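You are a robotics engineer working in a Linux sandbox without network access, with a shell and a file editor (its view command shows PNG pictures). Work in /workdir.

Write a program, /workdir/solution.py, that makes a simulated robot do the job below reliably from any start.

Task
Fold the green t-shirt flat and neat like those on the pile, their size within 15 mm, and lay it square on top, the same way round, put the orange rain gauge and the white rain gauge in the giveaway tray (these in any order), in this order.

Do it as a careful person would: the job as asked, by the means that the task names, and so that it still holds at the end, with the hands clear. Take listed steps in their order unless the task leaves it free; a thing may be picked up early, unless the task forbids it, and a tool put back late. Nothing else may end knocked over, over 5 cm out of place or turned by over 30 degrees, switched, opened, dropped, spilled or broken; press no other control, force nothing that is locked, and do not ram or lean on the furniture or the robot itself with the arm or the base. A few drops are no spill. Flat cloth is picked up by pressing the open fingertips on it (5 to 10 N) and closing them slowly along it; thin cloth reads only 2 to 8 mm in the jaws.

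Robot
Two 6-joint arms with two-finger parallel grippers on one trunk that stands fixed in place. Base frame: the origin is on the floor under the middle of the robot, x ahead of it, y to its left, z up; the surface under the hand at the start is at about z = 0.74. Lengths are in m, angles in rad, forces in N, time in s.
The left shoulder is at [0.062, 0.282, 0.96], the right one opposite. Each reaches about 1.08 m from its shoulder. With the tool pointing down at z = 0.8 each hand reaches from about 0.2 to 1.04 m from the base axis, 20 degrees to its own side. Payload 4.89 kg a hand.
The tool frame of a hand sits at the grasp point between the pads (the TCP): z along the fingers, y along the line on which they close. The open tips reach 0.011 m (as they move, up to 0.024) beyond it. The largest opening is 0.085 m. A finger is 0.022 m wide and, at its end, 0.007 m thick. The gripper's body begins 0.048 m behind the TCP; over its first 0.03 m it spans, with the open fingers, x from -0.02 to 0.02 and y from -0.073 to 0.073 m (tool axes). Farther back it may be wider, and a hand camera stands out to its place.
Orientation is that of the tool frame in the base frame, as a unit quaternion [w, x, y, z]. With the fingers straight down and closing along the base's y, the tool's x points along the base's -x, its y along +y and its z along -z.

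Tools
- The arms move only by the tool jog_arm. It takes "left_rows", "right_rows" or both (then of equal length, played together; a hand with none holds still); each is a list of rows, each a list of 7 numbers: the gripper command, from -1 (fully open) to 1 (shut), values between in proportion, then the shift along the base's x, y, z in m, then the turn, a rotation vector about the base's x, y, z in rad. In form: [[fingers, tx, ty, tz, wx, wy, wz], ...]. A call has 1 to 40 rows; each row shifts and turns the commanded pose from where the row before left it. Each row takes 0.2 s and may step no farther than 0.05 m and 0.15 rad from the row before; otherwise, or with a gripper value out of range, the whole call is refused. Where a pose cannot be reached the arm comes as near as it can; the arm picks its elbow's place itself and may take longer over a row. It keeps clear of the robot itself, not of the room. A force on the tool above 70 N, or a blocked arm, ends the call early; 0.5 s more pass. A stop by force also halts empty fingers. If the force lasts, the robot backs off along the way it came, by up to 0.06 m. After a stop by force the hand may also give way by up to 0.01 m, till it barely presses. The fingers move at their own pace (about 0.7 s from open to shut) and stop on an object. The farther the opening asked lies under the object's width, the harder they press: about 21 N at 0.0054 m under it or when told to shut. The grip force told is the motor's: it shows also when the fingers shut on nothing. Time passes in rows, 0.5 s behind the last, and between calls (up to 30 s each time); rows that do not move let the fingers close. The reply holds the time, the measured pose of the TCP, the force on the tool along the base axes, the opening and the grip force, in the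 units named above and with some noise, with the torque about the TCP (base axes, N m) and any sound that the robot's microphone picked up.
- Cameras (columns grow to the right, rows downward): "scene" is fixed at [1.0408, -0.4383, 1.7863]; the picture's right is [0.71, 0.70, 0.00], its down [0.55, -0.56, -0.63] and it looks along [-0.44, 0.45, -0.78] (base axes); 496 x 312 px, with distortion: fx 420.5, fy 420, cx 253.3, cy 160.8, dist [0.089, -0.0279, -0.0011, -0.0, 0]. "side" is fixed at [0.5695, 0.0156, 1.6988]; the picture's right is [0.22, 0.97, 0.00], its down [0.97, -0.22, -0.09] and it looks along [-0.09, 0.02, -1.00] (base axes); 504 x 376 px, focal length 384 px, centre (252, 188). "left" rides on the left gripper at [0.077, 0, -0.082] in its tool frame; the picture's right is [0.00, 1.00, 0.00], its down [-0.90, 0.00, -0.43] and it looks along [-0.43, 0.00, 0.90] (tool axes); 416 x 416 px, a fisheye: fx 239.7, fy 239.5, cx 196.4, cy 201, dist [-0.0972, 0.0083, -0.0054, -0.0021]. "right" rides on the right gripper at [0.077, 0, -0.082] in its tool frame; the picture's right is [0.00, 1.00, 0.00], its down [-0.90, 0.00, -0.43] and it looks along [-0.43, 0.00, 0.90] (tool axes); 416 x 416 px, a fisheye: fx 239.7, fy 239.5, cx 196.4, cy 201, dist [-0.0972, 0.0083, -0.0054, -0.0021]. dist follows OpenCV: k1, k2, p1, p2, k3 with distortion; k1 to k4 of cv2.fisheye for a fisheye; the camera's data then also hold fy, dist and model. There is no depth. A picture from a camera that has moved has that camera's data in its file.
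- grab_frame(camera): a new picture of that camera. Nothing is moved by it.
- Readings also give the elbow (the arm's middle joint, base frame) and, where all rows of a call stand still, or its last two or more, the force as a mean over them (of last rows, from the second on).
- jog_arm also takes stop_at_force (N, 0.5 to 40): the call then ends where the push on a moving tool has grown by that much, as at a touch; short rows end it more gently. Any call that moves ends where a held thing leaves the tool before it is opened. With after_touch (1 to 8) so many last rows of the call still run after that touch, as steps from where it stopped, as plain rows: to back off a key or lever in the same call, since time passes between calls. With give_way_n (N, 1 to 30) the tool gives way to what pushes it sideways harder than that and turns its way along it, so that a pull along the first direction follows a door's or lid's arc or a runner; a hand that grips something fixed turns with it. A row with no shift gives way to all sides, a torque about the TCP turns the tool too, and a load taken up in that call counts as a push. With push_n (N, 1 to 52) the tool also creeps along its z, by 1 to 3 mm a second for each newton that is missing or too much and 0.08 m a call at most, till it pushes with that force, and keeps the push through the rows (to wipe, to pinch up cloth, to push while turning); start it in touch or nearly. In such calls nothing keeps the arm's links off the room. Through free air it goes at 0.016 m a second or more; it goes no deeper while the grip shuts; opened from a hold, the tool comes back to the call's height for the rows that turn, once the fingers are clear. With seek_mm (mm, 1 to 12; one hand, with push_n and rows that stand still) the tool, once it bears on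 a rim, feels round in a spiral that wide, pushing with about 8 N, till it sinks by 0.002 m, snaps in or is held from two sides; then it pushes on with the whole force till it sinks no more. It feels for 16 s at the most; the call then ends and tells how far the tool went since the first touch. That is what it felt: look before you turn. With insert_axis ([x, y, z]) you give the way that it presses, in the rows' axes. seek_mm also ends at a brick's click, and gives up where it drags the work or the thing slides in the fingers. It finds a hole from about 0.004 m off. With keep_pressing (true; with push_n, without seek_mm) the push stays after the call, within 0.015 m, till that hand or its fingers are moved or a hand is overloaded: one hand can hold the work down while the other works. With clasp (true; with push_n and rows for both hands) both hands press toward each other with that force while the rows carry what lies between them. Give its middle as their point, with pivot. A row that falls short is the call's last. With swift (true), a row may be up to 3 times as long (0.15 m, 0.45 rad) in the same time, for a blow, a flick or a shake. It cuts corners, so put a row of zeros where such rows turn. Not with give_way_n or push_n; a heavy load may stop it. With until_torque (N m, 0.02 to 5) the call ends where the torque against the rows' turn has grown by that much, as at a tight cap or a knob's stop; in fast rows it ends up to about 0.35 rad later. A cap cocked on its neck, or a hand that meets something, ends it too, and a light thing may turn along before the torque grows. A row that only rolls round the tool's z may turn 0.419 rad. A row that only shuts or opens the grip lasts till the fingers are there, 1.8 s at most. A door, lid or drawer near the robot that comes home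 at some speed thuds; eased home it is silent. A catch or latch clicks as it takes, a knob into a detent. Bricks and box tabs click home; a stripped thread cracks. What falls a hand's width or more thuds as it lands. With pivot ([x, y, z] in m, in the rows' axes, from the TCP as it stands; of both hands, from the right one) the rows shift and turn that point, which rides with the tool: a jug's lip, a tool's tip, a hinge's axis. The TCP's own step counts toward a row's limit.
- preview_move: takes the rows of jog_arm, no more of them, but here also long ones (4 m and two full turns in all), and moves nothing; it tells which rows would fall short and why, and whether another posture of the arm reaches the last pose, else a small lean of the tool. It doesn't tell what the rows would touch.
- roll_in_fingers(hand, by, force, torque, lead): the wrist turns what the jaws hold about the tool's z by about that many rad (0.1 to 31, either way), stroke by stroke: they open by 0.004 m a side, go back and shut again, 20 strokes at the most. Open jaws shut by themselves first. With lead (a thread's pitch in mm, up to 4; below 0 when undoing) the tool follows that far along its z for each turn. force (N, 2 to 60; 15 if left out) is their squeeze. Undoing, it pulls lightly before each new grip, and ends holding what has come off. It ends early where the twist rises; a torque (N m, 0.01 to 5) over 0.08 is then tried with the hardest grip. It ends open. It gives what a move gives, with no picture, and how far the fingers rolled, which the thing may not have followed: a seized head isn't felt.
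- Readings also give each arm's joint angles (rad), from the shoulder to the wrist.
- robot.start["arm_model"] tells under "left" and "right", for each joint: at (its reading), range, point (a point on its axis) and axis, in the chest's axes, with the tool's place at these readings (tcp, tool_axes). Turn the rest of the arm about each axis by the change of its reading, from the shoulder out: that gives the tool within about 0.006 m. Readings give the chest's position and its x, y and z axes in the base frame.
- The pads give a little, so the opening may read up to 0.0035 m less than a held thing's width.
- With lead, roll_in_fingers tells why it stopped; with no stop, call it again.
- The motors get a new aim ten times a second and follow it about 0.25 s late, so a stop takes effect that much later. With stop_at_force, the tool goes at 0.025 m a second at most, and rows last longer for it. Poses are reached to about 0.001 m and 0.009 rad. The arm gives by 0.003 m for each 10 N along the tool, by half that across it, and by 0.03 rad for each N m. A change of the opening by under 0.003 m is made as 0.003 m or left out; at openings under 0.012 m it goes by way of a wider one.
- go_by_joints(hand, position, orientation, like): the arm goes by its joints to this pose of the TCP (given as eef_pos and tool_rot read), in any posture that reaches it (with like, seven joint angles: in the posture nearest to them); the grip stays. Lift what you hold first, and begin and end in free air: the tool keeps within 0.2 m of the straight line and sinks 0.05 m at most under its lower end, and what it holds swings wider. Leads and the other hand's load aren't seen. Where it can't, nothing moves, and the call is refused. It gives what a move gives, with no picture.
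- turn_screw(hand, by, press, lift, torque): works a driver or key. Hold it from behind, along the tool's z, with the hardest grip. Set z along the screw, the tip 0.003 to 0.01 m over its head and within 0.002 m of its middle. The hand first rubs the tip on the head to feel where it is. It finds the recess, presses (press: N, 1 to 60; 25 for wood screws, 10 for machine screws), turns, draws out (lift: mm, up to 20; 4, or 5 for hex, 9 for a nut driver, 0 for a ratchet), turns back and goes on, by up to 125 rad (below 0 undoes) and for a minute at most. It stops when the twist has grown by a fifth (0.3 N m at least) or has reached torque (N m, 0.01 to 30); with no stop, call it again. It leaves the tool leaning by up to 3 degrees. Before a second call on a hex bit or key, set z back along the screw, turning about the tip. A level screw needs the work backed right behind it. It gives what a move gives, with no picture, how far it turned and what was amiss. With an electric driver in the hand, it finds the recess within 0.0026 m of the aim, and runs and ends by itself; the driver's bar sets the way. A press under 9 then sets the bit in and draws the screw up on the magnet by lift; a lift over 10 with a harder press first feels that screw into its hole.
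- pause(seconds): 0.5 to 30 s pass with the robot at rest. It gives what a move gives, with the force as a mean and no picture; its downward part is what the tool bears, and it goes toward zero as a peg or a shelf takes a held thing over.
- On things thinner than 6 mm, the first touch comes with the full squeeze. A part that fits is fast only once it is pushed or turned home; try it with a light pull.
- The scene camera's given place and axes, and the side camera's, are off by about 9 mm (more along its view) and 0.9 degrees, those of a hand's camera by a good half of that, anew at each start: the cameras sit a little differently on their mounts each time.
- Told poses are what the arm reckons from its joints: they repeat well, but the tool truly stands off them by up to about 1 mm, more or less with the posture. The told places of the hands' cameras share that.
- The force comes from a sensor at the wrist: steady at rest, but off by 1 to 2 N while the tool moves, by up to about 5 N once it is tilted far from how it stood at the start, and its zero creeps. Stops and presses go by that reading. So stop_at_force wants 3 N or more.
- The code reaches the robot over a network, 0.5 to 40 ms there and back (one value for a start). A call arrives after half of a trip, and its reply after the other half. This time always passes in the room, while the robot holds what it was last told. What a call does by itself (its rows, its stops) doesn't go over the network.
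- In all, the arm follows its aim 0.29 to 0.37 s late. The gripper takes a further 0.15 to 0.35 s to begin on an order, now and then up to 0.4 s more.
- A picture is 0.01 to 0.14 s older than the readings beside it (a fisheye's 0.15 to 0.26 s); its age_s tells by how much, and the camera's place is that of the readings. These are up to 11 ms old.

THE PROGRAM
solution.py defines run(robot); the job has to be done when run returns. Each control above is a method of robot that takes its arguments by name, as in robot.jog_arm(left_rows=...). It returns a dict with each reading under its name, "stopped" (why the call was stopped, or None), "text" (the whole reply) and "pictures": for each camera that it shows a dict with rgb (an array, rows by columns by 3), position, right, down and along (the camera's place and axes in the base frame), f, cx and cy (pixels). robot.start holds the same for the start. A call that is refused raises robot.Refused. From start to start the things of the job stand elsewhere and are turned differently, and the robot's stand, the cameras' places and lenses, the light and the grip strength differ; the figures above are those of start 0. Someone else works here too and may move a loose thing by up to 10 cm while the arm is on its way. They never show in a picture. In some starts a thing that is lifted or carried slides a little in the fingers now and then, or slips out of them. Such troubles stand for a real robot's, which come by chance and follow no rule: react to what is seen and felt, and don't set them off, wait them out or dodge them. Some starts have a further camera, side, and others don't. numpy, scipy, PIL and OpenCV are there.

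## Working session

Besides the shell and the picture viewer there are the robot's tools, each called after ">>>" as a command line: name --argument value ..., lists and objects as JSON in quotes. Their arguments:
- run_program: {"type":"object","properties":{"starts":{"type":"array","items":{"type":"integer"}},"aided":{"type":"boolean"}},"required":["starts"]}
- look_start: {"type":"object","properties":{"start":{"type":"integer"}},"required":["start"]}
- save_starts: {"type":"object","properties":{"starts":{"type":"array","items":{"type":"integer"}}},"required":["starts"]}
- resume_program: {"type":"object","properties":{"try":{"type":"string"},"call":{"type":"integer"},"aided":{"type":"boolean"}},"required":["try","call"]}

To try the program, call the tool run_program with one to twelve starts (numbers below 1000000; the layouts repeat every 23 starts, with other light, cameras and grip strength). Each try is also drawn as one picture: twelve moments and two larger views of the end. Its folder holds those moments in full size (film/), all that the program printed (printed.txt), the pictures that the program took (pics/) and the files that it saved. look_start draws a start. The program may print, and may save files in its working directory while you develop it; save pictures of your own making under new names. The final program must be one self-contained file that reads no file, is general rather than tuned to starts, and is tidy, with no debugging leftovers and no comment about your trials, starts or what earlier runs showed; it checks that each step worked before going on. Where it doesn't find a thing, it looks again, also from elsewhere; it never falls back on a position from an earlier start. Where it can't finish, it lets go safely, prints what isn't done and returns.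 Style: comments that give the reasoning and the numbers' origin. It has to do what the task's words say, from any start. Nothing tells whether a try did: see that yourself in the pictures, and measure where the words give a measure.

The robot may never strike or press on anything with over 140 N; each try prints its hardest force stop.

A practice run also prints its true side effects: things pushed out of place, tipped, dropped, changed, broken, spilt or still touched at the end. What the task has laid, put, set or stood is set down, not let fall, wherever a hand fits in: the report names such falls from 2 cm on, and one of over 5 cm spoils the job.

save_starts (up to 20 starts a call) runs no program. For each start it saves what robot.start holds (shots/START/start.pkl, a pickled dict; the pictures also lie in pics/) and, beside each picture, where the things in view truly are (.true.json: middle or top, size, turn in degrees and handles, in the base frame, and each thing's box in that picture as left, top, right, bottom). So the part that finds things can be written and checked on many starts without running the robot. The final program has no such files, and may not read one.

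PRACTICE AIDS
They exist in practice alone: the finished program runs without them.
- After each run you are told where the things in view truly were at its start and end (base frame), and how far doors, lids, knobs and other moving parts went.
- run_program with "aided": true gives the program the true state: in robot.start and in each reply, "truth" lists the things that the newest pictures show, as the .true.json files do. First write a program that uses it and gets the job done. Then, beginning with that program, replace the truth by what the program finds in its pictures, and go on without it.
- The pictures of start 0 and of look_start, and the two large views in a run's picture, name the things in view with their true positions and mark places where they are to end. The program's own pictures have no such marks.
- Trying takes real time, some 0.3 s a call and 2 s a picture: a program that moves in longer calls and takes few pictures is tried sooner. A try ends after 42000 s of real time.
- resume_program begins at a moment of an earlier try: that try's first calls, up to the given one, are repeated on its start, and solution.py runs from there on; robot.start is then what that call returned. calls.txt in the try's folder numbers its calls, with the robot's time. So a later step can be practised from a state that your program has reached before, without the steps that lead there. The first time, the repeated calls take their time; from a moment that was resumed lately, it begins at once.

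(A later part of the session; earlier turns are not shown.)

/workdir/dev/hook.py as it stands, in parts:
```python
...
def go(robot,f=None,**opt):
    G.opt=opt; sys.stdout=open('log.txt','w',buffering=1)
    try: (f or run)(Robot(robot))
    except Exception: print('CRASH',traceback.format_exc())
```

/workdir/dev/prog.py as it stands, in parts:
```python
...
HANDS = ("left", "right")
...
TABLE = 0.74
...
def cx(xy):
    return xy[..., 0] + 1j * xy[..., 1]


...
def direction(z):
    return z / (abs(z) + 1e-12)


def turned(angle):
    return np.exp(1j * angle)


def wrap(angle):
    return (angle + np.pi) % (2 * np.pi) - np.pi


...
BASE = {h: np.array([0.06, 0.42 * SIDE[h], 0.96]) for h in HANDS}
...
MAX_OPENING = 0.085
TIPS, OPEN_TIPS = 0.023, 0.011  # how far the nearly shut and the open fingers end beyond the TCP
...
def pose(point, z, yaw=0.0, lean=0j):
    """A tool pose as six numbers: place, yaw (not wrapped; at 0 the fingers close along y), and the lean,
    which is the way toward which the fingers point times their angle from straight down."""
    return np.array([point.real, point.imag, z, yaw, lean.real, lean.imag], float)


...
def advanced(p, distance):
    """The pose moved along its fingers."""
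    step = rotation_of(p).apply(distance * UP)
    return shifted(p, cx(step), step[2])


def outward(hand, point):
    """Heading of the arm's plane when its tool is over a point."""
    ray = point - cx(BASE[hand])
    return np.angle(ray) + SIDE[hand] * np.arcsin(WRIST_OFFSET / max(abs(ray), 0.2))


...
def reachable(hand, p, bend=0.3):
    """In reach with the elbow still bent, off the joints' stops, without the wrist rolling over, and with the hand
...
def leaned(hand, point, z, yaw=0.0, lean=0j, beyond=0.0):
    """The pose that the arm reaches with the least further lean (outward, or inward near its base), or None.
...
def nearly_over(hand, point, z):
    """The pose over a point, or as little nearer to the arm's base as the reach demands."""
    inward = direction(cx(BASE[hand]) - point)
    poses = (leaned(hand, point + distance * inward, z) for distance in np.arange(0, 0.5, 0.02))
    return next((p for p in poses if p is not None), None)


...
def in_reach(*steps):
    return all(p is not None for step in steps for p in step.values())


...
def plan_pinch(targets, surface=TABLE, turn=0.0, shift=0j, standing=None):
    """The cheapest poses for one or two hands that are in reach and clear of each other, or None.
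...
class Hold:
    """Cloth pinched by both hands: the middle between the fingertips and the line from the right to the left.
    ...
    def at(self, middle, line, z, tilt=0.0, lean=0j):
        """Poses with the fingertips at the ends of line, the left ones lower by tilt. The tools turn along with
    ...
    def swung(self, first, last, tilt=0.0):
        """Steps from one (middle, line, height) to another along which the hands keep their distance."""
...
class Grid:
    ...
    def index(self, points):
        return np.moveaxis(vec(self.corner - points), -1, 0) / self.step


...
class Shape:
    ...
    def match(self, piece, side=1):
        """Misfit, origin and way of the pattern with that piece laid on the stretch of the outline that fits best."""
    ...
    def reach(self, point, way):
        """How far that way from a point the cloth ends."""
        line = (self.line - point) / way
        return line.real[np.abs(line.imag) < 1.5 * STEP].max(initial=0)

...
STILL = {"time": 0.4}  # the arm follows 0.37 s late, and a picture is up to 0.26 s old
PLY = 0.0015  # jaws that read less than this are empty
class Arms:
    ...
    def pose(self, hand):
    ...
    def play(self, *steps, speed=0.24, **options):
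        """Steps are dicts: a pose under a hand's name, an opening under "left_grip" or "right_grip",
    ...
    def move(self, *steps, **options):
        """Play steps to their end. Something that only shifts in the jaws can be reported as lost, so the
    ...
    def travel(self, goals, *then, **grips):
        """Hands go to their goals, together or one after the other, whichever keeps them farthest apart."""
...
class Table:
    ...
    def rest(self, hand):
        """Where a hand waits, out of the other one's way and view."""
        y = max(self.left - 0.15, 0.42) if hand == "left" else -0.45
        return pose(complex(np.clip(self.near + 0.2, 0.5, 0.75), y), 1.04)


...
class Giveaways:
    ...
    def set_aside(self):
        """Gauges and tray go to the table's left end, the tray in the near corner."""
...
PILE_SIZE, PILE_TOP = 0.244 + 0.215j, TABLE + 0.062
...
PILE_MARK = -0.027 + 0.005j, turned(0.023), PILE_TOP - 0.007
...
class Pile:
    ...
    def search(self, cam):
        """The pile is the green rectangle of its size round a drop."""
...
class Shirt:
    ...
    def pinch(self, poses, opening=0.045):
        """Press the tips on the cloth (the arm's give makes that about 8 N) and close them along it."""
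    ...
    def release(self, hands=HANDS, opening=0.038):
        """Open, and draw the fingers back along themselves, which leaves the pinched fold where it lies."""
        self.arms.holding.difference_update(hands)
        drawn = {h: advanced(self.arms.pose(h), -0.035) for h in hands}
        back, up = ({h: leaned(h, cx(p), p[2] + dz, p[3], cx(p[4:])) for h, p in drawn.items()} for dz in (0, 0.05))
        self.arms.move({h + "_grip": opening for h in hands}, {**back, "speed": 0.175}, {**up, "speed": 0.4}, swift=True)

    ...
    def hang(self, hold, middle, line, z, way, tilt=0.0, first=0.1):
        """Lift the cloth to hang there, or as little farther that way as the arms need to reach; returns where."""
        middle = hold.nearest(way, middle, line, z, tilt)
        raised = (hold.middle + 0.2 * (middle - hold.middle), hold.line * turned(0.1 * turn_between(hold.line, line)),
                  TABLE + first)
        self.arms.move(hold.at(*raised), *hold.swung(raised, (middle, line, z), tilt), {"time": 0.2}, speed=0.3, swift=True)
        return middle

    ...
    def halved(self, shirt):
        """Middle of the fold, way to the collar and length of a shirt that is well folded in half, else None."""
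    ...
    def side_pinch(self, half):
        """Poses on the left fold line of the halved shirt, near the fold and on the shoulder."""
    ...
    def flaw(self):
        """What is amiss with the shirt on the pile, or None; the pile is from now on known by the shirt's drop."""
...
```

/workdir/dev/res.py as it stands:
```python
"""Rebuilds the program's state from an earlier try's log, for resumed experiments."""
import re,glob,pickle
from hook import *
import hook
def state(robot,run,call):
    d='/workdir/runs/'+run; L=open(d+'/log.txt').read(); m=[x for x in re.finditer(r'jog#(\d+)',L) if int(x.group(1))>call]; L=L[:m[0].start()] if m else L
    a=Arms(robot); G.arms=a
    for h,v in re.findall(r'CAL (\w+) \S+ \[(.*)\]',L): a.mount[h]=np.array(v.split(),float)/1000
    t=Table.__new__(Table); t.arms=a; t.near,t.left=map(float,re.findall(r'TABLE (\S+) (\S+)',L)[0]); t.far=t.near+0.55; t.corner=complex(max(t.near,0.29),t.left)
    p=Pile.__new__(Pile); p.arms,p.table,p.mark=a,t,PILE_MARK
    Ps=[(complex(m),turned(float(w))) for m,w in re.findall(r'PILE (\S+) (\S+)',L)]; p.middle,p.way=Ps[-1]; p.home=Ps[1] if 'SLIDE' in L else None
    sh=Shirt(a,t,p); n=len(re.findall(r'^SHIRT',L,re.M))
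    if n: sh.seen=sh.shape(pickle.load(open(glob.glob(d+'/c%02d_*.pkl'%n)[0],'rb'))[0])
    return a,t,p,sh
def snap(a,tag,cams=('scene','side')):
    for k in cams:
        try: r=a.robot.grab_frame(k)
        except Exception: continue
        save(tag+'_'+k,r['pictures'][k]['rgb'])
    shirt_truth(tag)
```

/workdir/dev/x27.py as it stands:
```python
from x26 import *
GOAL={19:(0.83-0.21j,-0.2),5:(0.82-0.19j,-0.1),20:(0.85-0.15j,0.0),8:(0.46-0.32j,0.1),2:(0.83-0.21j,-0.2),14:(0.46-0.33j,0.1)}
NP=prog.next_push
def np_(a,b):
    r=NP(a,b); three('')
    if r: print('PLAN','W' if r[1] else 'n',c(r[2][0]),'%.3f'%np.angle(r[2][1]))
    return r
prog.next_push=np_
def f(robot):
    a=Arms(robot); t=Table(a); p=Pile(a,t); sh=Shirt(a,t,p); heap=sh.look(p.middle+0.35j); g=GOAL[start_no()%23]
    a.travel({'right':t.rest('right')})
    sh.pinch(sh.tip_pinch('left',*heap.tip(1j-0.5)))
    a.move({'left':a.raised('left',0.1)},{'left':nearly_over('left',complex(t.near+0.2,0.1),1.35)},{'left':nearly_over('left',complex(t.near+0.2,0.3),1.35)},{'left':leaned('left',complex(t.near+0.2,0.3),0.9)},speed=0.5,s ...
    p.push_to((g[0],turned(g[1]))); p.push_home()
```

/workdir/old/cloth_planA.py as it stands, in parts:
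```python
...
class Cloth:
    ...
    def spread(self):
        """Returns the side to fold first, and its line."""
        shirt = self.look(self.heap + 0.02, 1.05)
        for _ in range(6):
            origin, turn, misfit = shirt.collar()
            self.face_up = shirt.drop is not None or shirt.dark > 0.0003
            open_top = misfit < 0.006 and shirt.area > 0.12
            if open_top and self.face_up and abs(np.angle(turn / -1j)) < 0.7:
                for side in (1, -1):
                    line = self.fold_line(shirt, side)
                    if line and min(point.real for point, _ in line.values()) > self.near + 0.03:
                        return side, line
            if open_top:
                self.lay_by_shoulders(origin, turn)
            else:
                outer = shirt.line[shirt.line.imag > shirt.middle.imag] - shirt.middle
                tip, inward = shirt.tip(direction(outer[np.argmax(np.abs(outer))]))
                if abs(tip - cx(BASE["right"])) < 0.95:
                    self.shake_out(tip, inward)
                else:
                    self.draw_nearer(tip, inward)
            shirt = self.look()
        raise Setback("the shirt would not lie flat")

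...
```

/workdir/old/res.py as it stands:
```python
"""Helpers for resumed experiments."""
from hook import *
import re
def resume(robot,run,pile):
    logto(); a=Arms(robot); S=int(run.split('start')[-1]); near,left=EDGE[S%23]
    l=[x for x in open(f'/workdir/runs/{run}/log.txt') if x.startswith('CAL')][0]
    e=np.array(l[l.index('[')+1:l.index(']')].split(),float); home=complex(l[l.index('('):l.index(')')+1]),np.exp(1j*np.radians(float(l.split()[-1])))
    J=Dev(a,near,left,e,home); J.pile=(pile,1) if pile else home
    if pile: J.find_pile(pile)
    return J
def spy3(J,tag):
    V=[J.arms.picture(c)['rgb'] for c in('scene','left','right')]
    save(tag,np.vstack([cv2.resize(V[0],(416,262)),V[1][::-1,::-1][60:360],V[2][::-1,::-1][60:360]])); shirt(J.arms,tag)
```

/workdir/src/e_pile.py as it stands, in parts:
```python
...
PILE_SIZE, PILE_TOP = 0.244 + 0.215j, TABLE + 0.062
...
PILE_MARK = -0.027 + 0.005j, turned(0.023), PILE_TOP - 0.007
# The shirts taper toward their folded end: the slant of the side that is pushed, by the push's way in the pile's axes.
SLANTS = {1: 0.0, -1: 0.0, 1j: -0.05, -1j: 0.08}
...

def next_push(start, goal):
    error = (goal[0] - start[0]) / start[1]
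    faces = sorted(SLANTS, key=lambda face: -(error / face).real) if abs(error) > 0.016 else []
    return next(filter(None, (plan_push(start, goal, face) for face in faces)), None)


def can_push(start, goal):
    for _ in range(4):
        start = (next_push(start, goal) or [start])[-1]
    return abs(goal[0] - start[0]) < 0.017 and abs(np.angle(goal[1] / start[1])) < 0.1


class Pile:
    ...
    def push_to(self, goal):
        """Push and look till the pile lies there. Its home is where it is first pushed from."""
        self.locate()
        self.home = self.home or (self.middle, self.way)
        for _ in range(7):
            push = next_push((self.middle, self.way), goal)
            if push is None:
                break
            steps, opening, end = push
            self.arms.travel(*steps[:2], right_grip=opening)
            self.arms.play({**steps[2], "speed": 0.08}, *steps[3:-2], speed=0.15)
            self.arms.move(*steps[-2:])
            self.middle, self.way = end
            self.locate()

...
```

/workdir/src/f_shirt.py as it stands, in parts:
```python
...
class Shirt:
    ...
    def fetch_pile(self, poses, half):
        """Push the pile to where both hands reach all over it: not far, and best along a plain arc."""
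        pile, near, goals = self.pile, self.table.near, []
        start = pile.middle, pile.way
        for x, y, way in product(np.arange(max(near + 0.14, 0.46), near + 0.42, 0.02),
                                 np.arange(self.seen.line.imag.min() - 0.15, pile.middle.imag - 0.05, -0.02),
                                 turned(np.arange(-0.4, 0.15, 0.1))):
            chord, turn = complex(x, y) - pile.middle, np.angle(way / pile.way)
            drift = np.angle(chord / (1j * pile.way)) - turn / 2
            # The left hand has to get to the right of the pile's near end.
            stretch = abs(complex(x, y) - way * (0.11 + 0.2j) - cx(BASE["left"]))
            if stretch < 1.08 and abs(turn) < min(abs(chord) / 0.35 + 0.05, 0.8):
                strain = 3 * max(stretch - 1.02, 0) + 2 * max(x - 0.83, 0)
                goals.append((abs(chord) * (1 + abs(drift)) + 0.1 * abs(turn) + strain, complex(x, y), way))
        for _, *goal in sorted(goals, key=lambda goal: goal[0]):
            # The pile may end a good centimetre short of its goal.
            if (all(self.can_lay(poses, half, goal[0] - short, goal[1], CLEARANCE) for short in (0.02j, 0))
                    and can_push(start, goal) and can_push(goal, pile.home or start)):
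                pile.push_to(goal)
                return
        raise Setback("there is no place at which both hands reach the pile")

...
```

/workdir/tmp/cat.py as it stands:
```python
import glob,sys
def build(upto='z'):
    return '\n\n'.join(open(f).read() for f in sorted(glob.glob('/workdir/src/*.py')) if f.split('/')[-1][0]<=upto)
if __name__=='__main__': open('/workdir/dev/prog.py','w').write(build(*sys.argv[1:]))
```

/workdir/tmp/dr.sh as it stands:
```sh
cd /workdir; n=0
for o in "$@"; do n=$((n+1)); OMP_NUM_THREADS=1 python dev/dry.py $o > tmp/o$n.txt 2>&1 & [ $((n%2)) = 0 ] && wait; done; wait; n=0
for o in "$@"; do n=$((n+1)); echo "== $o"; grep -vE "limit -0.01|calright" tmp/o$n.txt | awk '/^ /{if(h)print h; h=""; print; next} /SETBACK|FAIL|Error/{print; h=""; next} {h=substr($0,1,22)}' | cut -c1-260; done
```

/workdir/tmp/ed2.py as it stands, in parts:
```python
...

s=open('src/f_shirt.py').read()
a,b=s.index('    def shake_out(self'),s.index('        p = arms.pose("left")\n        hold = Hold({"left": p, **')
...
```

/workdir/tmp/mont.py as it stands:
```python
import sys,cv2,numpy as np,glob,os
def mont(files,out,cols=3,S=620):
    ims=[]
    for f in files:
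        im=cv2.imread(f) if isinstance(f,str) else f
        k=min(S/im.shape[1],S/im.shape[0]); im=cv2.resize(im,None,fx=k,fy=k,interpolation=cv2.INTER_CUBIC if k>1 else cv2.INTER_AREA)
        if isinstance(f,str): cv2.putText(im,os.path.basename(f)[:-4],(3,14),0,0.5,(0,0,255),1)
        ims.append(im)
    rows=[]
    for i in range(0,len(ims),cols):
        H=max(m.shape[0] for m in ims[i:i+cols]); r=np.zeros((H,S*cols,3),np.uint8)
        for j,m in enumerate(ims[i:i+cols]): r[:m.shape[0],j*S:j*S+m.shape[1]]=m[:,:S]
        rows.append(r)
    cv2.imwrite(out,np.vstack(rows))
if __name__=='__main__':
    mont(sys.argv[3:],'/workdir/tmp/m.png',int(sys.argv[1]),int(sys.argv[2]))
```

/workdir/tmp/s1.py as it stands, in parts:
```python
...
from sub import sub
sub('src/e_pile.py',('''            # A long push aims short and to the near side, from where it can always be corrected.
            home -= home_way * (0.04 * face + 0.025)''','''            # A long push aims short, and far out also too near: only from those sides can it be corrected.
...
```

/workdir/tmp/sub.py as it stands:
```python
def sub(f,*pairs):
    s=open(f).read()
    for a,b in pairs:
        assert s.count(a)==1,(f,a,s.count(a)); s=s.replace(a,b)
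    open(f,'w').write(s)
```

```bash
cd /workdir && python - <<'E'
import re,sys; sys.path.insert(0,'tmp')
from sub import sub
s=open('src/e_pile.py').read()
a=s.index('# The shirts taper'); b=s.index('def next_push')
s=s[:a]+'''# By the way of a push in the pile's own axes: the slant of the side that is pushed (the shirts taper toward their
# folded end), and how far the fingers may lean. A lean keeps the hand off the new shirt on top, but the thin edge
# on the right slips under a leaning fingertip.
PUSHES = {1: (0, [0.3]), -1: (0, [0.3]), 1j: (-0.04, [0.12]), -1j: (0.08, [0.45, 0.38, 0.3])}


def push_pose(point, way, face, opening, nearer):
    """Fingertips just above the table, against the pile's lowest shirt, so that the others ride on it; None if out
    of reach. Shut fingers may lean along the side too, and so reach farther."""
    slant, leans = PUSHES[face]
    way = way * turned(slant)
    yaw = outward("right", point) + wrap(np.angle(way) - outward("right", point))
    out = 1j * np.sign(((point - cx(BASE["right"])) / way).imag)
    for lean in leans if opening else leans[-1] + out * np.arange(0, 0.85, 0.05):
        tips = pose(point - nearer * out * way, TABLE + 0.0015 + 0.011 * abs(lean), yaw, lean * way)
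        p = advanced(tips, -(OPEN_TIPS if opening else TIPS))
        if reachable("right", p, 0.2):
            return p
    return None


def plan_push(start, goal, face):
    """A push from one (middle, way) of the pile toward another, in one of the pile's own four directions: the steps
    from above down to the pile, along an arc and back up, the opening, and where the pile then lies; or None."""
    middle, way = start
    error, turn = (goal[0] - middle) / way / face, np.angle(goal[1] / way)
    aside = np.angle(error) - turn / 2
    length = abs(error) if abs(aside) < 0.6 else min(error.real, (error / turned(turn)).real)
    if length < 0.01:
        return None
    # The fingers' friction takes the pile 0.15 rad sideways, and as they are 0.09 apart they steer it round a bend
    # of 0.3 m. A long way is gone by halves, which together can make an S.
    drift = np.clip(aside, -0.15, 0.15)
    if length > 0.17:
        length, turn = length / 2, turn / 2 + 2 * (aside - drift)
    turn, count = np.clip(turn, -length / 0.3, length / 0.3), int(np.ceil(length / 0.03))
    normals = way * face * turned(turn * np.arange(count + 1) / count)
    path = middle + np.r_[0, np.cumsum(normals[1:] + normals[:-1]) / 2 * turned(drift) * length / count]
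    # The push passes the pile's middle at the bend's curvature times its squared radius of friction (0.1 m).
    depth = (PILE_SIZE.imag if face.imag else PILE_SIZE.real) / 2 + 0.004
    contacts = path - normals * (depth + 1j * np.clip(0.01 * turn / length + depth * drift, -0.03, 0.03))
    # One point of contact does not steer, so shut fingers push only a little way between two looks.
    for opening, nearer, most in ((MAX_OPENING, 0, count), (MAX_OPENING, 0.025, count), (0, 0, min(count, 3))):
        def off(k, distance=0.0):
            return push_pose(contacts[k] - distance * normals[k], normals[k], face, opening, nearer)
        for last in range(most, 0, -1) if off(0, 0.028) is not None else ():
            poses = [off(0, 0.028), *map(off, range(last + 1)), off(last, 0.028)]
            if all(p is not None for p in poses):
                over = [leaned("right", cx(p), 0.93, p[3], cx(p[4:])) for p in (poses[0], poses[-1])]
                steps = [{"right": p} for p in (over[0], *poses, over[1])]
                if in_reach(*steps):
                    return steps, opening, (path[last], normals[last] / face)
    return None


'''+s[b:]
s=s.replace('sorted(SLANTS,','sorted(PUSHES,').replace('''    for _ in range(4):
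        start = (next_push''','''    for _ in range(6):
        start = (next_push''').replace('''        for _ in range(7):
            push = next_push''','''        for _ in range(10):
            push = next_push''')
open('src/e_pile.py','w').write(s)
sub('src/f_shirt.py',("abs(chord) * (1 + abs(drift))","abs(chord) * (1 + 0.5 * abs(drift))"))
E
python tmp/cat.py; bash tmp/dr.sh "" "skew=0.2 dn=0.006"; cut -d'|' -f1,2,4- tmp/o1.txt | grep -v '^ ' | sed -e 's/t=.*cpu/cpu/' -e 's/\/0\.[0-9]//g'
```

```text
== 
10 | 0.2 | OK | t=208 
       gap 0.022 halve:1399>fold_half:1370>release:1200
20 | 0.6 | OK | t=222 
       gap 0.021 halve:1399>fold_half:1370>release:1200
== skew=0.2 dn=0.006
10 | 0.2 | OK | t=207 
       gap 0.022 halve:1399>fold_half:1370>release:1200
0 | 0.4 | cpu=2 | end 0.000 0.00 | W0.10 W0.10 W0.10 W0.10 | pile 0.65 -0.53 0.40 -> 0.64 -0.32 -0.20
1 | 0.3 | cpu=4 | end 0.000 -0.00 | W0.13 W0.13 W0.13 W0.13 | pile 0.51 -0.61 -0.07 -> 0.56 -0.36 -0.20
2 | 0.55 | cpu=2 | end 0.001 0.01 | W0.21 W0.11 W0.11 W0.21 W0.11 W0.11 | pile 0.86 -0.69 -0.47 -> 0.83 -0.27 -0.36
3 | 0.4 | cpu=2 | end 0.000 0.00 | W0.17 W0.09 W0.09 W0.17 W0.09 W0.09 | pile 0.64 -0.70 0.45 -> 0.62 -0.36 -0.30
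4 | 0.4 | cpu=2 | end 0.002 -0.00 | W0.14 W0.15 W0.14 W0.15 | pile 0.69 -0.65 -0.33 -> 0.67 -0.36 -0.34
5 | 0.6 | cpu=3 | end 0.000 0.00 | W0.17 W0.09 W0.09 W0.17 W0.09 W0.09 | pile 0.93 -0.56 -0.05 -> 0.82 -0.23 -0.13
6 | 0.25 | cpu=5 | end 0.000 -0.00 | W0.11 W0.11 W0.11 W0.11 | pile 0.48 -0.56 -0.12 -> 0.52 -0.34 -0.10
7 | 0.3 | cpu=2 | end 0.000 0.00 | W0.10 W0.10 W0.10 W0.10 | pile 0.60 -0.58 -0.35 -> 0.62 -0.38 -0.40
8 | 0.2 | cpu=6 | end 0.000 0.00 | W0.20 W0.10 W0.10 W0.20 W0.10 W0.10 | pile 0.47 -0.72 0.40 -> 0.46 -0.32 0.10
9 | 0.35 | cpu=2 | end 0.001 -0.00 | W0.13 W0.14 W0.13 W0.14 | pile 0.57 -0.65 0.28 -> 0.59 -0.38 -0.40
10 | 0.2 | cpu=2 | end 0.000 0.00 | W0.09 W0.09 | pile 0.47 -0.32 0.37 -> 0.46 -0.23 0.10
11 | 0.4 | cpu=2 | end 0.000 0.00 | W0.09 W0.09 W0.09 W0.09 | pile 0.68 -0.50 0.37 -> 0.64 -0.32 -0.20
12 | 0.45 | cpu=2 | end 0.000 -0.00 | W0.21 W0.11 W0.11 W0.21 W0.11 W0.11 | pile 0.63 -0.78 0.00 -> 0.67 -0.36 -0.40
13 | 0.4 | cpu=1 | end 0.000 0.00 | W0.13 W0.13 | pile 0.65 -0.49 -0.26 -> 0.67 -0.37 -0.40
14 | 0.25 | cpu=4 | end 0.000 -0.00 | W0.16 W0.16 W0.16 W0.16 | pile 0.50 -0.65 0.38 -> 0.46 -0.33 0.10
15 | 0.4 | cpu=2 | end 0.000 -0.00 | W0.09 W0.10 W0.09 W0.10 | pile 0.68 -0.47 0.49 -> 0.64 -0.28 -0.00
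16 | 0.25 | cpu=2 | end 0.000 -0.00 | W0.13 W0.13 | pile 0.54 -0.50 -0.38 -> 0.60 -0.38 -0.40
17 | 0.25 | cpu=2 | end 0.000 0.00 | W0.19 W0.10 W0.10 W0.19 W0.10 W0.10 | pile 0.57 -0.77 -0.19 -> 0.60 -0.39 -0.40
18 | 0.25 | cpu=4 | end 0.000 0.00 | W0.12 W0.12 W0.12 W0.12 | pile 0.44 -0.55 0.14 -> 0.46 -0.32 0.10
19 | 0.65 | cpu=2 | end 0.000 0.00 | n0.08 n0.09 W0.13 W0.13 W0.21 W0.11 W0.11 | pile 0.93 -0.69 0.33 -> 0.83 -0.27 -0.40
20 | 0.6 | cpu=18 | end 0.009 0.00 | W0.10 W0.10 n0.08 W0.13 | pile 0.93 -0.37 -0.12 -> 0.89 -0.17 -0.12
21 | 0.35 | cpu=2 | end 0.000 0.00 | W0.15 W0.16 W0.15 W0.16 | pile 0.54 -0.67 0.14 -> 0.55 -0.36 -0.20
22 | 0.55 | cpu=2 | end 0.001 -0.00 | W0.20 W0.10 W0.11 W0.20 W0.10 W0.11 | pile 0.80 -0.72 -0.33 -> 0.77 -0.31 -0.40
```

```bash
cd /workdir && python - <<'E'
import re,sys; sys.path.insert(0,'tmp')
from sub import sub
sub('dev/x27.py',("GOAL={19:(0.83-0.21j,-0.2),5:(0.82-0.19j,-0.1),20:(0.85-0.15j,0.0),8:(0.46-0.32j,0.1),2:(0.83-0.21j,-0.2),14:(0.46-0.33j,0.1)}","GOAL={19:(0.83-0.27j,-0.4),5:(0.82-0.23j,-0.2),20:(0.89-0.17j,-0.2),8:(0.46-0.32j,0.1),2:(0.83-0.27j,-0.4),3:(0.62-0.36j,-0.3)}"),
("    a.travel({'right':t.rest('right')})\n","    a.travel({'right':t.rest('right')}); Giveaways(a,t,heap.line).set_aside()\n"),
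("{'left':nearly_over('left',complex(t.near+0.2,0.3),1.35)},{'left':leaned('left',complex(t.near+0.2,0.3),0.9)}","{'left':nearly_over('left',complex(t.near+0.2,0.2),1.35)},{'left':leaned('left',complex(t.near+0.2,0.2),0.9)}"))
E
```

```text
(no output)
```

>>> run_program --starts '[88,74,66,77,71,49]' --aided true

```text
start 88: the program ran to its end; ended at 179 s after 146 calls; force stops 0; side effects: none; picture: runs/028_start88/film.png
truly, at the start (base frame, m): green t-shirt middle [0.951, -0.34, 0.766], its own corners (two of the hem, then the upper outer ends) [[0.909, -0.382, 0.746], [0.916, -0.329, 0.742], [0.973, -0.367, 0.741], [0.894, -0.205, 0.747]], the middle of its top edge [0.974, -0.289, 0.742], 20% lying open; orange rain gauge middle [0.792, 0.138, 0.788], turned -138.0 degrees; giveaway tray top [0.813, -0.059, 0.744], turned 168.0 degrees; white rain gauge middle [0.901, 0.107, 0.788], turned -134.0 degrees; giveaway tray middle [0.813, -0.059, 0.76], turned 168.0 degrees
truly, at the end (base frame, m): green t-shirt middle [0.86, 0.2, 0.777], its own corners (two of the hem, then the upper outer ends) [[0.864, 0.245, 0.748], [0.849, 0.272, 0.742], [0.901, 0.2, 0.741], [0.815, 0.202, 0.82]], the middle of its top edge [0.827, 0.269, 0.793], 17% lying open; orange rain gauge middle [0.872, 0.414, 0.788], turned -138.0 degrees; giveaway tray top [0.728, 0.394, 0.744], turned 180.0 degrees; white rain gauge middle [0.947, 0.414, 0.788], turned -134.0 degrees; folded green t-shirt middle [0.921, -0.687, 0.792], turned -72.0 degrees; folded green t-shirt middle [0.927, -0.682, 0.771], turned -70.0 degrees; giveaway tray middle [0.728, 0.394, 0.76], turned 180.0 degrees; folded green t-shirt middle [0.928, -0.687, 0.75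], turned -71.0 degrees

start 74: the program ran to its end; ended at 174 s after 137 calls; force stops 0; side effects: none; picture: runs/028_start74/film.png
truly, at the start (base frame, m): green t-shirt middle [0.924, -0.192, 0.766], its own corners (two of the hem, then the upper outer ends) [[0.865, -0.201, 0.746], [0.901, -0.162, 0.742], [0.925, -0.227, 0.741], [0.957, -0.05, 0.747]], the middle of its top edge [0.972, -0.164, 0.742], 20% lying open; orange rain gauge middle [0.752, 0.37, 0.788], turned -165.0 degrees; giveaway tray top [0.766, 0.077, 0.744], turned -77.0 degrees; white rain gauge middle [0.922, 0.323, 0.788], turned -155.0 degrees; giveaway tray middle [0.766, 0.077, 0.76], turned -77.0 degrees
truly, at the end (base frame, m): green t-shirt middle [0.816, 0.196, 0.773], its own corners (two of the hem, then the upper outer ends) [[0.823, 0.226, 0.741], [0.768, 0.222, 0.742], [0.859, 0.248, 0.741], [0.766, 0.217, 0.812]], the middle of its top edge [0.794, 0.229, 0.783], 18% lying open; orange rain gauge middle [0.831, 0.504, 0.788], turned -165.0 degrees; giveaway tray top [0.687, 0.484, 0.744], turned -90.0 degrees; white rain gauge middle [0.907, 0.504, 0.788], turned -155.0 degrees; folded green t-shirt middle [0.927, -0.559, 0.792], turned -93.0 degrees; folded green t-shirt middle [0.931, -0.558, 0.771], turned -92.0 degrees; giveaway tray middle [0.687, 0.484, 0.76], turned -90.0 degrees; folded green t-shirt middle [0.929, -0.564, 0.75], turned -93.0 degrees

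start 66: the program ran to its end; ended at 166 s after 138 calls; force stops 0; side effects: none; picture: runs/028_start66/film.png
truly, at the start (base frame, m): green t-shirt middle [0.891, 0.088, 0.766], its own corners (two of the hem, then the upper outer ends) [[0.841, 0.055, 0.746], [0.858, 0.106, 0.742], [0.907, 0.057, 0.741], [0.863, 0.231, 0.747]], the middle of its top edge [0.923, 0.133, 0.742], 20% lying open; orange rain gauge middle [0.773, 0.302, 0.788], turned 61.0 degrees; giveaway tray top [0.725, 0.464, 0.744], turned -90.0 degrees; white rain gauge middle [0.917, 0.445, 0.788], turned 84.0 degrees; giveaway tray middle [0.725, 0.464, 0.76], turned -90.0 degrees
truly, at the end (base frame, m): green t-shirt middle [0.836, 0.193, 0.78], its own corners (two of the hem, then the upper outer ends) [[0.842, 0.236, 0.753], [0.776, 0.142, 0.742], [0.85, 0.197, 0.741], [0.781, 0.222, 0.813]], the middle of its top edge [0.78, 0.247, 0.799], 18% lying open; orange rain gauge middle [0.906, 0.758, 0.788], turned 61.0 degrees; giveaway tray top [0.684, 0.738, 0.744], turned -90.0 degrees; white rain gauge middle [0.834, 0.758, 0.788], turned 89.0 degrees; folded green t-shirt middle [0.924, -0.364, 0.792], turned -97.0 degrees; folded green t-shirt middle [0.929, -0.366, 0.771], turned -96.0 degrees; folded green t-shirt middle [0.924, -0.372, 0.75], turned -98.0 degrees; giveaway tray middle [0.684, 0.738, 0.76], turned -90.0 degrees

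start 77: the program ran to its end; ended at 172 s after 133 calls; force stops 0; side effects: none; picture: runs/028_start77/film.png
truly, at the start (base frame, m): green t-shirt middle [0.48, -0.209, 0.766], its own corners (two of the hem, then the upper outer ends) [[0.425, -0.232, 0.746], [0.451, -0.185, 0.742], [0.489, -0.242, 0.741], [0.479, -0.063, 0.747]], the middle of its top edge [0.52, -0.171, 0.742], 20% lying open; orange rain gauge middle [0.666, -0.015, 0.788], turned -6.0 degrees; giveaway tray top [0.501, 0.221, 0.744], turned 179.0 degrees; white rain gauge middle [0.566, -0.039, 0.788], turned 158.0 degrees; brochure box middle [0.845, 0.27, 0.785], turned -86.0 degrees; giveaway tray middle [0.501, 0.221, 0.76], turned 179.0 degrees; sticker box middle [0.845, 0.05, 0.765], turned -97.0 degrees
truly, at the end (base frame, m): green t-shirt middle [0.419, 0.194, 0.788], its own corners (two of the hem, then the upper outer ends) [[0.463, 0.231, 0.765], [0.414, 0.232, 0.741], [0.475, 0.219, 0.741], [0.381, 0.204, 0.831]], the middle of its top edge [0.406, 0.249, 0.823], 13% lying open; orange rain gauge middle [0.521, 0.444, 0.788], turned -6.0 degrees; giveaway tray top [0.375, 0.423, 0.744], turned 180.0 degrees; white rain gauge middle [0.598, 0.444, 0.788], turned 157.0 degrees; folded green t-shirt middle [0.472, -0.717, 0.792], turned -67.0 degrees; folded green t-shirt middle [0.476, -0.713, 0.771], turned -66.0 degrees; folded green t-shirt middle [0.476, -0.718, 0.75], turned -67.0 degrees; giveaway tray middle [0.375, 0.423, 0.76], turned 180.0 degrees

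start 71: the program ran to its end; ended at 175 s after 133 calls; force stops 0; side effects: none; picture: runs/028_start71/film.png
truly, at the start (base frame, m): green t-shirt middle [0.826, -0.377, 0.766], its own corners (two of the hem, then the upper outer ends) [[0.784, -0.419, 0.746], [0.791, -0.365, 0.742], [0.848, -0.404, 0.741], [0.771, -0.242, 0.747]], the middle of its top edge [0.849, -0.326, 0.742], 20% lying open; orange rain gauge middle [0.942, 0.064, 0.788], turned -45.0 degrees; giveaway tray top [0.768, 0.021, 0.744], turned -89.0 degrees; white rain gauge middle [0.899, -0.088, 0.788], turned -13.0 degrees; giveaway tray middle [0.768, 0.021, 0.76], turned -89.0 degrees
truly, at the end (base frame, m): green t-shirt middle [0.769, 0.195, 0.772], its own corners (two of the hem, then the upper outer ends) [[0.78, 0.263, 0.764], [0.728, 0.221, 0.742], [0.82, 0.276, 0.741], [0.688, 0.263, 0.741]], the middle of its top edge [0.718, 0.189, 0.772], 18% lying open; orange rain gauge middle [0.778, 0.405, 0.788], turned -45.0 degrees; giveaway tray top [0.632, 0.385, 0.744], turned -90.0 degrees; white rain gauge middle [0.854, 0.405, 0.788], turned -9.0 degrees; folded green t-shirt middle [0.856, -0.69, 0.792], turned -117.0 degrees; folded green t-shirt middle [0.861, -0.687, 0.771], turned -116.0 degrees; folded green t-shirt middle [0.857, -0.69, 0.75], turned -117.0 degrees; giveaway tray middle [0.632, 0.385, 0.76], turned -90.0 degrees

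start 49: the program ran to its end; ended at 169 s after 135 calls; force stops 0; side effects: none; picture: runs/028_start49/film.png
truly, at the start (base frame, m): green t-shirt middle [0.64, -0.207, 0.766], its own corners (two of the hem, then the upper outer ends) [[0.592, -0.243, 0.746], [0.606, -0.191, 0.742], [0.658, -0.236, 0.741], [0.601, -0.066, 0.747]], the middle of its top edge [0.669, -0.159, 0.742], 20% lying open; orange rain gauge middle [0.77, 0.05, 0.788], turned -114.0 degrees; giveaway tray top [0.524, 0.135, 0.744], turned -73.0 degrees; white rain gauge middle [0.667, 0.138, 0.788], turned 42.0 degrees; giveaway tray middle [0.524, 0.135, 0.76], turned -73.0 degrees
truly, at the end (base frame, m): green t-shirt middle [0.637, 0.18, 0.781], its own corners (two of the hem, then the upper outer ends) [[0.653, 0.239, 0.762], [0.606, 0.145, 0.741], [0.667, 0.23, 0.741], [0.581, 0.209, 0.8]], the middle of its top edge [0.581, 0.215, 0.776], 15% lying open; orange rain gauge middle [0.714, 0.45, 0.788], turned -113.0 degrees; giveaway tray top [0.492, 0.43, 0.744], turned -90.0 degrees; white rain gauge middle [0.639, 0.451, 0.788], turned 43.0 degrees; folded green t-shirt middle [0.642, -0.692, 0.792], turned -65.0 degrees; folded green t-shirt middle [0.646, -0.687, 0.771], turned -63.0 degrees; folded green t-shirt middle [0.649, -0.692, 0.75], turned -63.0 degrees; giveaway tray middle [0.492, 0.43, 0.76], turned -90.0 degrees
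```

```bash
cd /workdir; cat > tmp/p5.py <<'E'
import sys,re,glob,numpy as np
for d in sorted(glob.glob('runs/%s_start*'%sys.argv[1])):
    print('==',d); plan=None; o=''
    for l in open(d+'/log.txt'):
        if re.match('CRASH|SETBACK|SLIDE',l) or re.search('push_to.*STOP',l): o+='\n '+l.strip()[:60]
        if l.startswith('PLAN'): plan=l.split()
        m=re.match(r"THREE +(\S+) (\S+) \[\('(\S+)'.*\('(\S+)'",l)
        if m and plan:
            e=(complex(m.group(1))-complex(plan[2]))*1000; o+=' | %s %d,%d %.2f low %d,%d'%(plan[1],e.real,e.imag,float(m.group(2))-float(plan[3]),complex(m.group(4)).real*1000,complex(m.group(4)).imag*1000); plan=None
    print(o[1:])
E
python tmp/p5.py 028
```

```text
== runs/028_start49
 SLIDE to 0.620-0.360j -0.30 | W -6,3 0.04 low 4,5 | W -12,5 0.01 low 5,-3 | W -4,5 0.04 low 7,-6
 SLIDE to 0.644-0.696j 0.46 | W 2,4 -0.01 low 9,3 | W -1,2 -0.03 low 9,4 | W -2,4 -0.03 low 6,-3
== runs/028_start66
 SLIDE to 0.890-0.170j -0.20 | W 5,8 -0.05 low 4,5 | W -3,3 0.03 low 0,-6
 SLIDE to 0.924-0.365j -0.14 | n 2,0 0.01 low 4,2 | W 1,0 0.01 low 0,-3 | W 1,1 0.02 low 1,-8
== runs/028_start71
 SLIDE to 0.830-0.270j -0.40 | W 6,7 -0.04 low 3,6 | W 1,3 -0.00 low 4,5 | W -1,3 0.03 low 1,-7
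 SLIDE to 0.862-0.693j -0.47 | W -2,2 0.00 low 5,4 | W -4,1 -0.01 low 3,-7 | W -2,2 0.00 low 1,0
== runs/028_start74
 SLIDE to 0.820-0.230j -0.20 | W -1,3 -0.01 low 0,0 | W -4,2 0.03 low 3,5 | W -5,2 0.05 low 0,0
 SLIDE to 0.931-0.559j -0.05 | W -3,1 -0.01 low 1,-2 | W -2,0 -0.01 low 6,3 | W -2,0 -0.00 low 2,-5
== runs/028_start77
 SLIDE to 0.460-0.320j 0.10 | W -8,2 0.06 low 4,6 | W -7,3 0.05 low 2,1 | W -3,2 0.00 low 4,5
 SLIDE to 0.466-0.720j 0.39 | W 5,1 0.00 low 6,4 | W 3,0 0.02 low 6,3 | W 3,2 0.01 low 3,-2
== runs/028_start88
 SLIDE to 0.830-0.270j -0.40 | n -1,7 0.00 low 3,4 | n -1,5 -0.01 low 3,6 | W 1,3 0.01 low 2,2 | W -1,3 0.03 low 0,-1
 SLIDE to 0.927-0.690j 0.33 | W -2,4 0.00 low 5,2 | W -4,3 -0.01 low 7,1 | W -5,3 -0.01 low 7,-2
```

```bash
cd /workdir
sed -i 's/1j: (-0.04, \[0.12\])/1j: (-0.06, [0.12])/' src/e_pile.py && python tmp/cat.py; grep -E "lay_on_pile" runs/025_start53/log.txt | cut -c1-170 | tail -9; grep -E "lay_on_pile" runs/024_start46/log.txt | cut -c1-170 | tail -5;  grep -E "^PILE|HALF" runs/024_start46/log.txt | cut -c1-100 | sed -n '6,7p'; sed -n 124,130p runs/025_start53/calls.txt
```

```text
  jog#122 t=178.2 lay_on_pile>fetch_pile>slide L [0.502 0.42  1.04 ] 0.0304 R [ 0.59  -0.383  0.806] 0.0869 F 1 18  
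  jog#123 t=179.5 lay_on_pile>fetch_pile>slide L [0.502 0.42  1.04 ] 0.0304 R [ 0.589 -0.38   0.9  ] 0.0852 F 1 1  
  jog#124 t=181.0 lay_on_pile>fetch_pile>slide>locate>picture>view>travel L [0.502 0.42  1.04 ] 0.0304 R [ 0.66  -0.382  1.061] 0.0852 F 0 0  
  jog#126 t=182.9 lay_on_pile>look>view>travel L [0.502 0.42  1.04 ] 0.0304 R [0.561 0.022 1.129] 0.0852 F 1 0  
SHIRT lay_on_pile open 0.52 own [[0.714, -0.09, 0.75], [0.364, -0.088, 0.742], [0.35, -0.016, 0.741], [0.725, 0.007, 0.741]] neck [0.552, -0.089, 0.747] top 0.77
  jog#128 t=187.7 lay_on_pile>pinch>travel L [0.657 0.126 0.768] 0.0044 R [ 0.664 -0.057  0.768] 0.0060 F 7 6  
  jog#129 t=193.2 lay_on_pile L [ 0.535 -0.157  1.122] 0.0044 R [ 0.719 -0.197  1.16 ] 0.0056 F 2 2  
  jog#132 t=199.2 lay_on_pile L [ 0.559 -0.249  0.844] 0.0041 R [ 0.737 -0.323  0.846] 0.0053 F 2 2  
  jog#133 t=201.3 lay_on_pile>release L [ 0.567 -0.232  0.923] 0.0299 R [ 0.744 -0.311  0.927] 0.0304 F 1 1  
SHIRT lay_on_pile open 0.51 own [[0.806, -0.109, 0.742], [0.468, -0.099, 0.753], [0.462, 0.013, 0.741], [0.823, 0.006, 0.741]] neck [0.655, -0.099, 0.747] top 0.774
  jog#133 t=192.2 lay_on_pile>pinch>travel L [0.755 0.121 0.768] 0.0043 R [ 0.754 -0.068  0.768] 0.0065 F 5 6  
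  jog#134 t=196.7 lay_on_pile L [ 0.471 -0.115  1.122] 0.0043 R [ 0.661 -0.102  1.161] 0.0053 F 2 2  
  jog#135 t=202.6 lay_on_pile L [ 0.524 -0.197  0.844] 0.0040 R [ 0.72  -0.219  0.847] 0.0047 F 2 1  
  jog#136 t=204.5 lay_on_pile>release L [ 0.525 -0.178  0.923] 0.0301 R [ 0.722 -0.208  0.929] 0.0301 F 1 1  
PILE 0.628-0.313j -0.089 err ('0.001+0.000j', '-0.001') home ('0.653-0.526j', '0.401')
HALF ok below 0.033 bow 0.0009 skew -0.031 [0.245 0.247 0.246 0.244]
124 181.0 s jog_arm
125 181.0 s grab_frame
126 182.9 s jog_arm
127 183.0 s grab_frame
128 187.7 s jog_arm
129 193.2 s jog_arm
130 193.2 s grab_frame
```

```bash
cd /workdir && cat > dev/x29.py <<'E'
from res import *
import prog
OPT=dict(comp=1,press=0,path=None,snaps=0,pinch=None)
PATH=[(0.2,0.32,0.2,0,1.57),(0.08,0.26,0.2,0,1.7),(0,0.2,0.1,0,1.9),(-0.06,0.17,0,0,2.0),(-0.207,0.185,0,0,2.0),(-0.1,0.15,0,0,1.57),(0.046,0.05,0,0.55,0.3),(0.096,0.022,0,0.55,0)]
def laying_steps(hold,half,pile,pile_way):
    fold,way,length=half; span=hold.line+0.008*direction(hold.line); own=span/way
    line,left=span*pile_way/way,1j*pile_way
    middle=pile+pile_way*(((hold.middle-fold)/way).real-length/2)
    def over(across,height,tilt,lean,slope,along=0):
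        slope*=OPT['comp']; l=pile_way*(own.real+1j*own.imag*np.cos(slope))
        return hold.at(middle+across*left+(along-tilt*height)*pile_way,l*np.cos(tilt)*turned(tilt),PILE_TOP+height,abs(line)*np.sin(tilt)-own.imag*np.sin(slope),-lean*left)
    lifted=hold.middle-0.2j*way,span,PILE_TOP+0.39; Q=[over(*q) for q in OPT['path'] or PATH]
    return [hold.at(hold.middle-0.03j*way,span,TABLE+0.08),hold.at(*lifted,0.03),*hold.swung(lifted,(middle+0.2*left-0.05*pile_way,line,lifted[2]),0.04),Q[0]],Q[1:]
def f(robot,run='025_start53',call=127):
    a,t,p,sh=state(robot,run,call); half=sh.halved(sh.seen); poses=sh.side_pinch(half)
    if OPT['pinch']:
        fold,way,length=half; u,v=OPT['pinch']
        poses=plan_pinch({h:(q,1j*way) for h,q in zip(HANDS,(fold+way*u,fold+way*(length+v)))},TABLE+2*PLY,np.angle(1/way),-0.35j)
    carry,lay=laying_steps(Hold(sh.pinch(poses,0.04)),half,p.middle,p.way)
    a.move(*carry,STILL,speed=0.3,swift=True)
    if OPT['snaps']:
        snap(a,'hang')
        for k in (slice(0,2),slice(2,4),slice(4,5)): a.move(*lay[k],speed=0.2); snap(a,'lay')
        a.move(*lay[5:-1],{**lay[-1],'speed':0.09},speed=0.2)
    else: a.move(*lay[:-1],{**lay[-1],'speed':0.09},speed=0.2)
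    sh.release(opening=0.03); sh.flaw()
    if OPT['press']:
        yaw=np.angle(p.way*1j)
        for q in (-0.06-0.088j,0.03-0.088j,-0.06+0.088j):
            pt=p.middle+p.way*q
            a.travel({'right':pose(pt,0.9,yaw)},{'right':pose(pt,0.86,yaw)},{'right':pose(pt,PILE_TOP+0.019,yaw),'speed':0.05},right_grip=0.06)
            a.play({'time':1.5,'right':a.pose('right')},push_n=25); a.play({'right':pose(pt,0.9,yaw)})
        p.mark=PILE_MARK; sh.flaw()
E
cat > solution.py <<'E'
import sys; sys.path.insert(0,'/workdir/dev')
import hook,x29
x29.OPT.update(press=1)
def run(robot): hook.go(robot,x29.f)
E
```

```text
(no output)
```

>>> resume_program --try "025_start53" --call 127 --aided true

```text
start 53: the program ran to its end; ended at 246 s after 33 calls; force stops 0; side effects: show pile was pushed out of place; picture: runs/029_start53/film.png
truly, at the start (base frame, m): green t-shirt middle [0.602, -0.242, 0.766], its own corners (two of the hem, then the upper outer ends) [[0.559, -0.283, 0.746], [0.567, -0.23, 0.742], [0.623, -0.27, 0.741], [0.55, -0.106, 0.747]], the middle of its top edge [0.626, -0.192, 0.742], 20% lying open; orange rain gauge middle [0.621, 0.075, 0.788], turned 48.0 degrees; giveaway tray top [0.47, 0.036, 0.744], turned -98.0 degrees; white rain gauge middle [0.797, 0.162, 0.788], turned 124.0 degrees; giveaway tray middle [0.47, 0.036, 0.76], turned -98.0 degrees
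truly, at the end (base frame, m): green t-shirt middle [0.606, -0.383, 0.811], its own corners (two of the hem, then the upper outer ends) [[0.759, -0.362, 0.803], [0.687, -0.415, 0.804], [0.639, -0.351, 0.803], [0.62, -0.422, 0.812]], the middle of its top edge [0.716, -0.43, 0.81], 30% lying open; orange rain gauge middle [0.608, 0.444, 0.788], turned 48.0 degrees; giveaway tray top [0.386, 0.423, 0.744], turned -90.0 degrees; white rain gauge middle [0.533, 0.445, 0.788], turned 124.0 degrees; folded green t-shirt middle [0.62, -0.391, 0.792], turned -114.0 degrees; folded green t-shirt middle [0.625, -0.388, 0.771], turned -113.0 degrees; giveaway tray middle [0.386, 0.423, 0.76], turned -90.0 degrees; folded green t-shirt middle [0.617, -0.39, 0.75], turned -115.0 degrees; sticker box middle [0.945, 0.05, 0.765], turned -97.0 degrees
```

```bash
cd /workdir; d=$(ls -d runs/029*); echo $d; grep -E "CRASH|Error|SETBACK|FLAW|RESULT|OUTLINE" $d/log.txt | cut -c1-230; ls $d; python tmp/mont.py 4 400 $d/v*_laid.png $d/v*_oblique.png
```

```text
runs/029_start53
FLAW None
RESULT laid corners [ 0.116+0.113j -0.121+0.105j -0.131-0.1j    0.107-0.089j] sides [0.203 0.237 0.205 0.238] own [0.117+0.085j 0.072+0.006j 0.002+0.046j 0.014-0.028j 0.105+0.004j] top 0.834 pile seen True
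OUTLINE x -0.130 0.112 y -0.104 0.116 letters ('-0.084+0.002j', '0.013') mark -0.028+0.002j
FLAW None
RESULT laid corners [ 0.114+0.113j -0.12 +0.105j -0.13 -0.104j  0.105-0.091j] sides [0.204 0.234 0.209 0.235] own [0.115+0.083j 0.071+0.005j 0.001+0.044j 0.013-0.028j 0.104+0.003j] top 0.83 pile seen True
OUTLINE x -0.127 0.110 y -0.107 0.115 letters ('-0.085-0.001j', '0.029') mark -0.028+0.000j
c01_first.pkl
c02_laid.pkl
c04_laid.pkl
calls.txt
film
film.png
log.txt
o03.pkl
o05.pkl
pics
printed.txt
solution.py
v01_first.png
v02_laid.png
v03_oblique.png
v04_laid.png
v05_oblique.png
```

View /workdir/tmp/m.png

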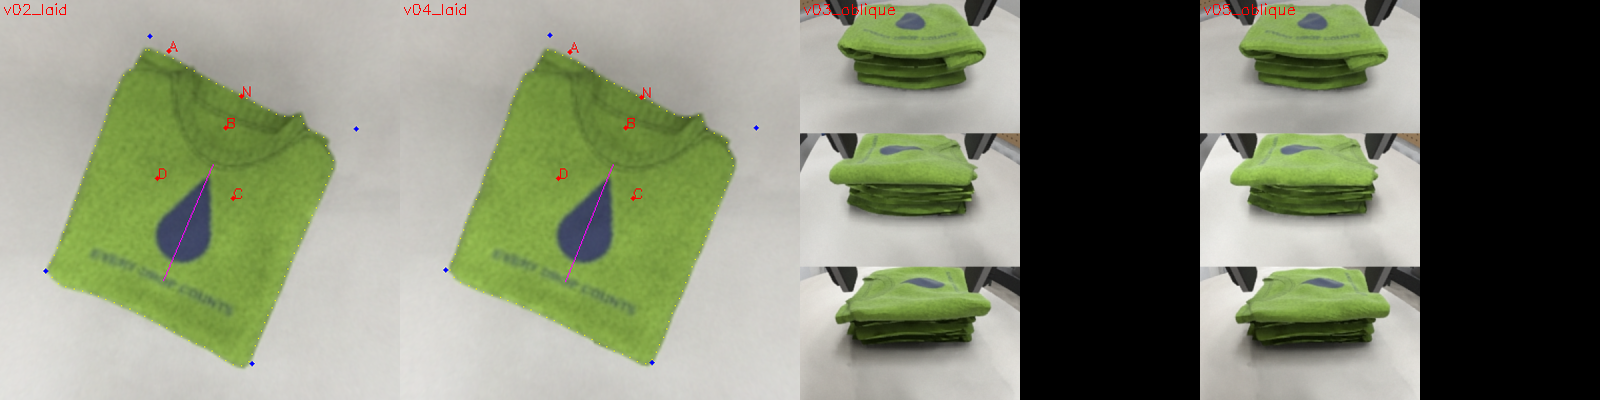

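```bash
cd /workdir && cat > tmp/h1.py <<'E'
import sys,glob,re,json,cv2,numpy as np
ims=[]
for s in sys.argv[2].split(','):
    d='runs/%s_start%s'%(sys.argv[1],s); L=open(d+'/log.txt').read()
    for f in sorted(glob.glob(d+'/hang*'))[:2]:
        n=int(re.search(r'hang(\d+)',f).group(1)); k=f.split('_')[-1][:-4]
        m=[x for x in re.finditer(r'jog#(\d+) \S+ lay_on_pile L \[(.*?)\].*?R \[(.*?)\]',L) if int(x.group(1))<=n][-1]
        P=(np.array(m.group(2).split(),float)+np.array(m.group(3).split(),float))/2-[0,0,0.18]
        c=json.load(open(d+'/pics/000_%s.json'%k)); v=P-c['position']; z=v@c['along']; u=c['cx']+c['f']*(v@c['right'])/z; w=c['cy']+c['f']*(v@c['down'])/z; r=c['f']*0.27/z
        im=cv2.warpAffine(cv2.imread(f),np.array([[160/r,0,160-u*160/r],[0,160/r,160-w*160/r]]),(320,320),flags=cv2.INTER_CUBIC); cv2.putText(im,'%s %s %d'%(s,k,n),(3,14),0,0.5,(0,0,255),1); ims.append(im)
while len(ims)%5: ims.append(ims[0]*0)
cv2.imwrite('tmp/m.png',np.vstack([np.hstack(ims[i:i+5]) for i in range(0,len(ims),5)]))
E
python tmp/h1.py 025 74,88,53,68,71
```

```text
(no output)
```

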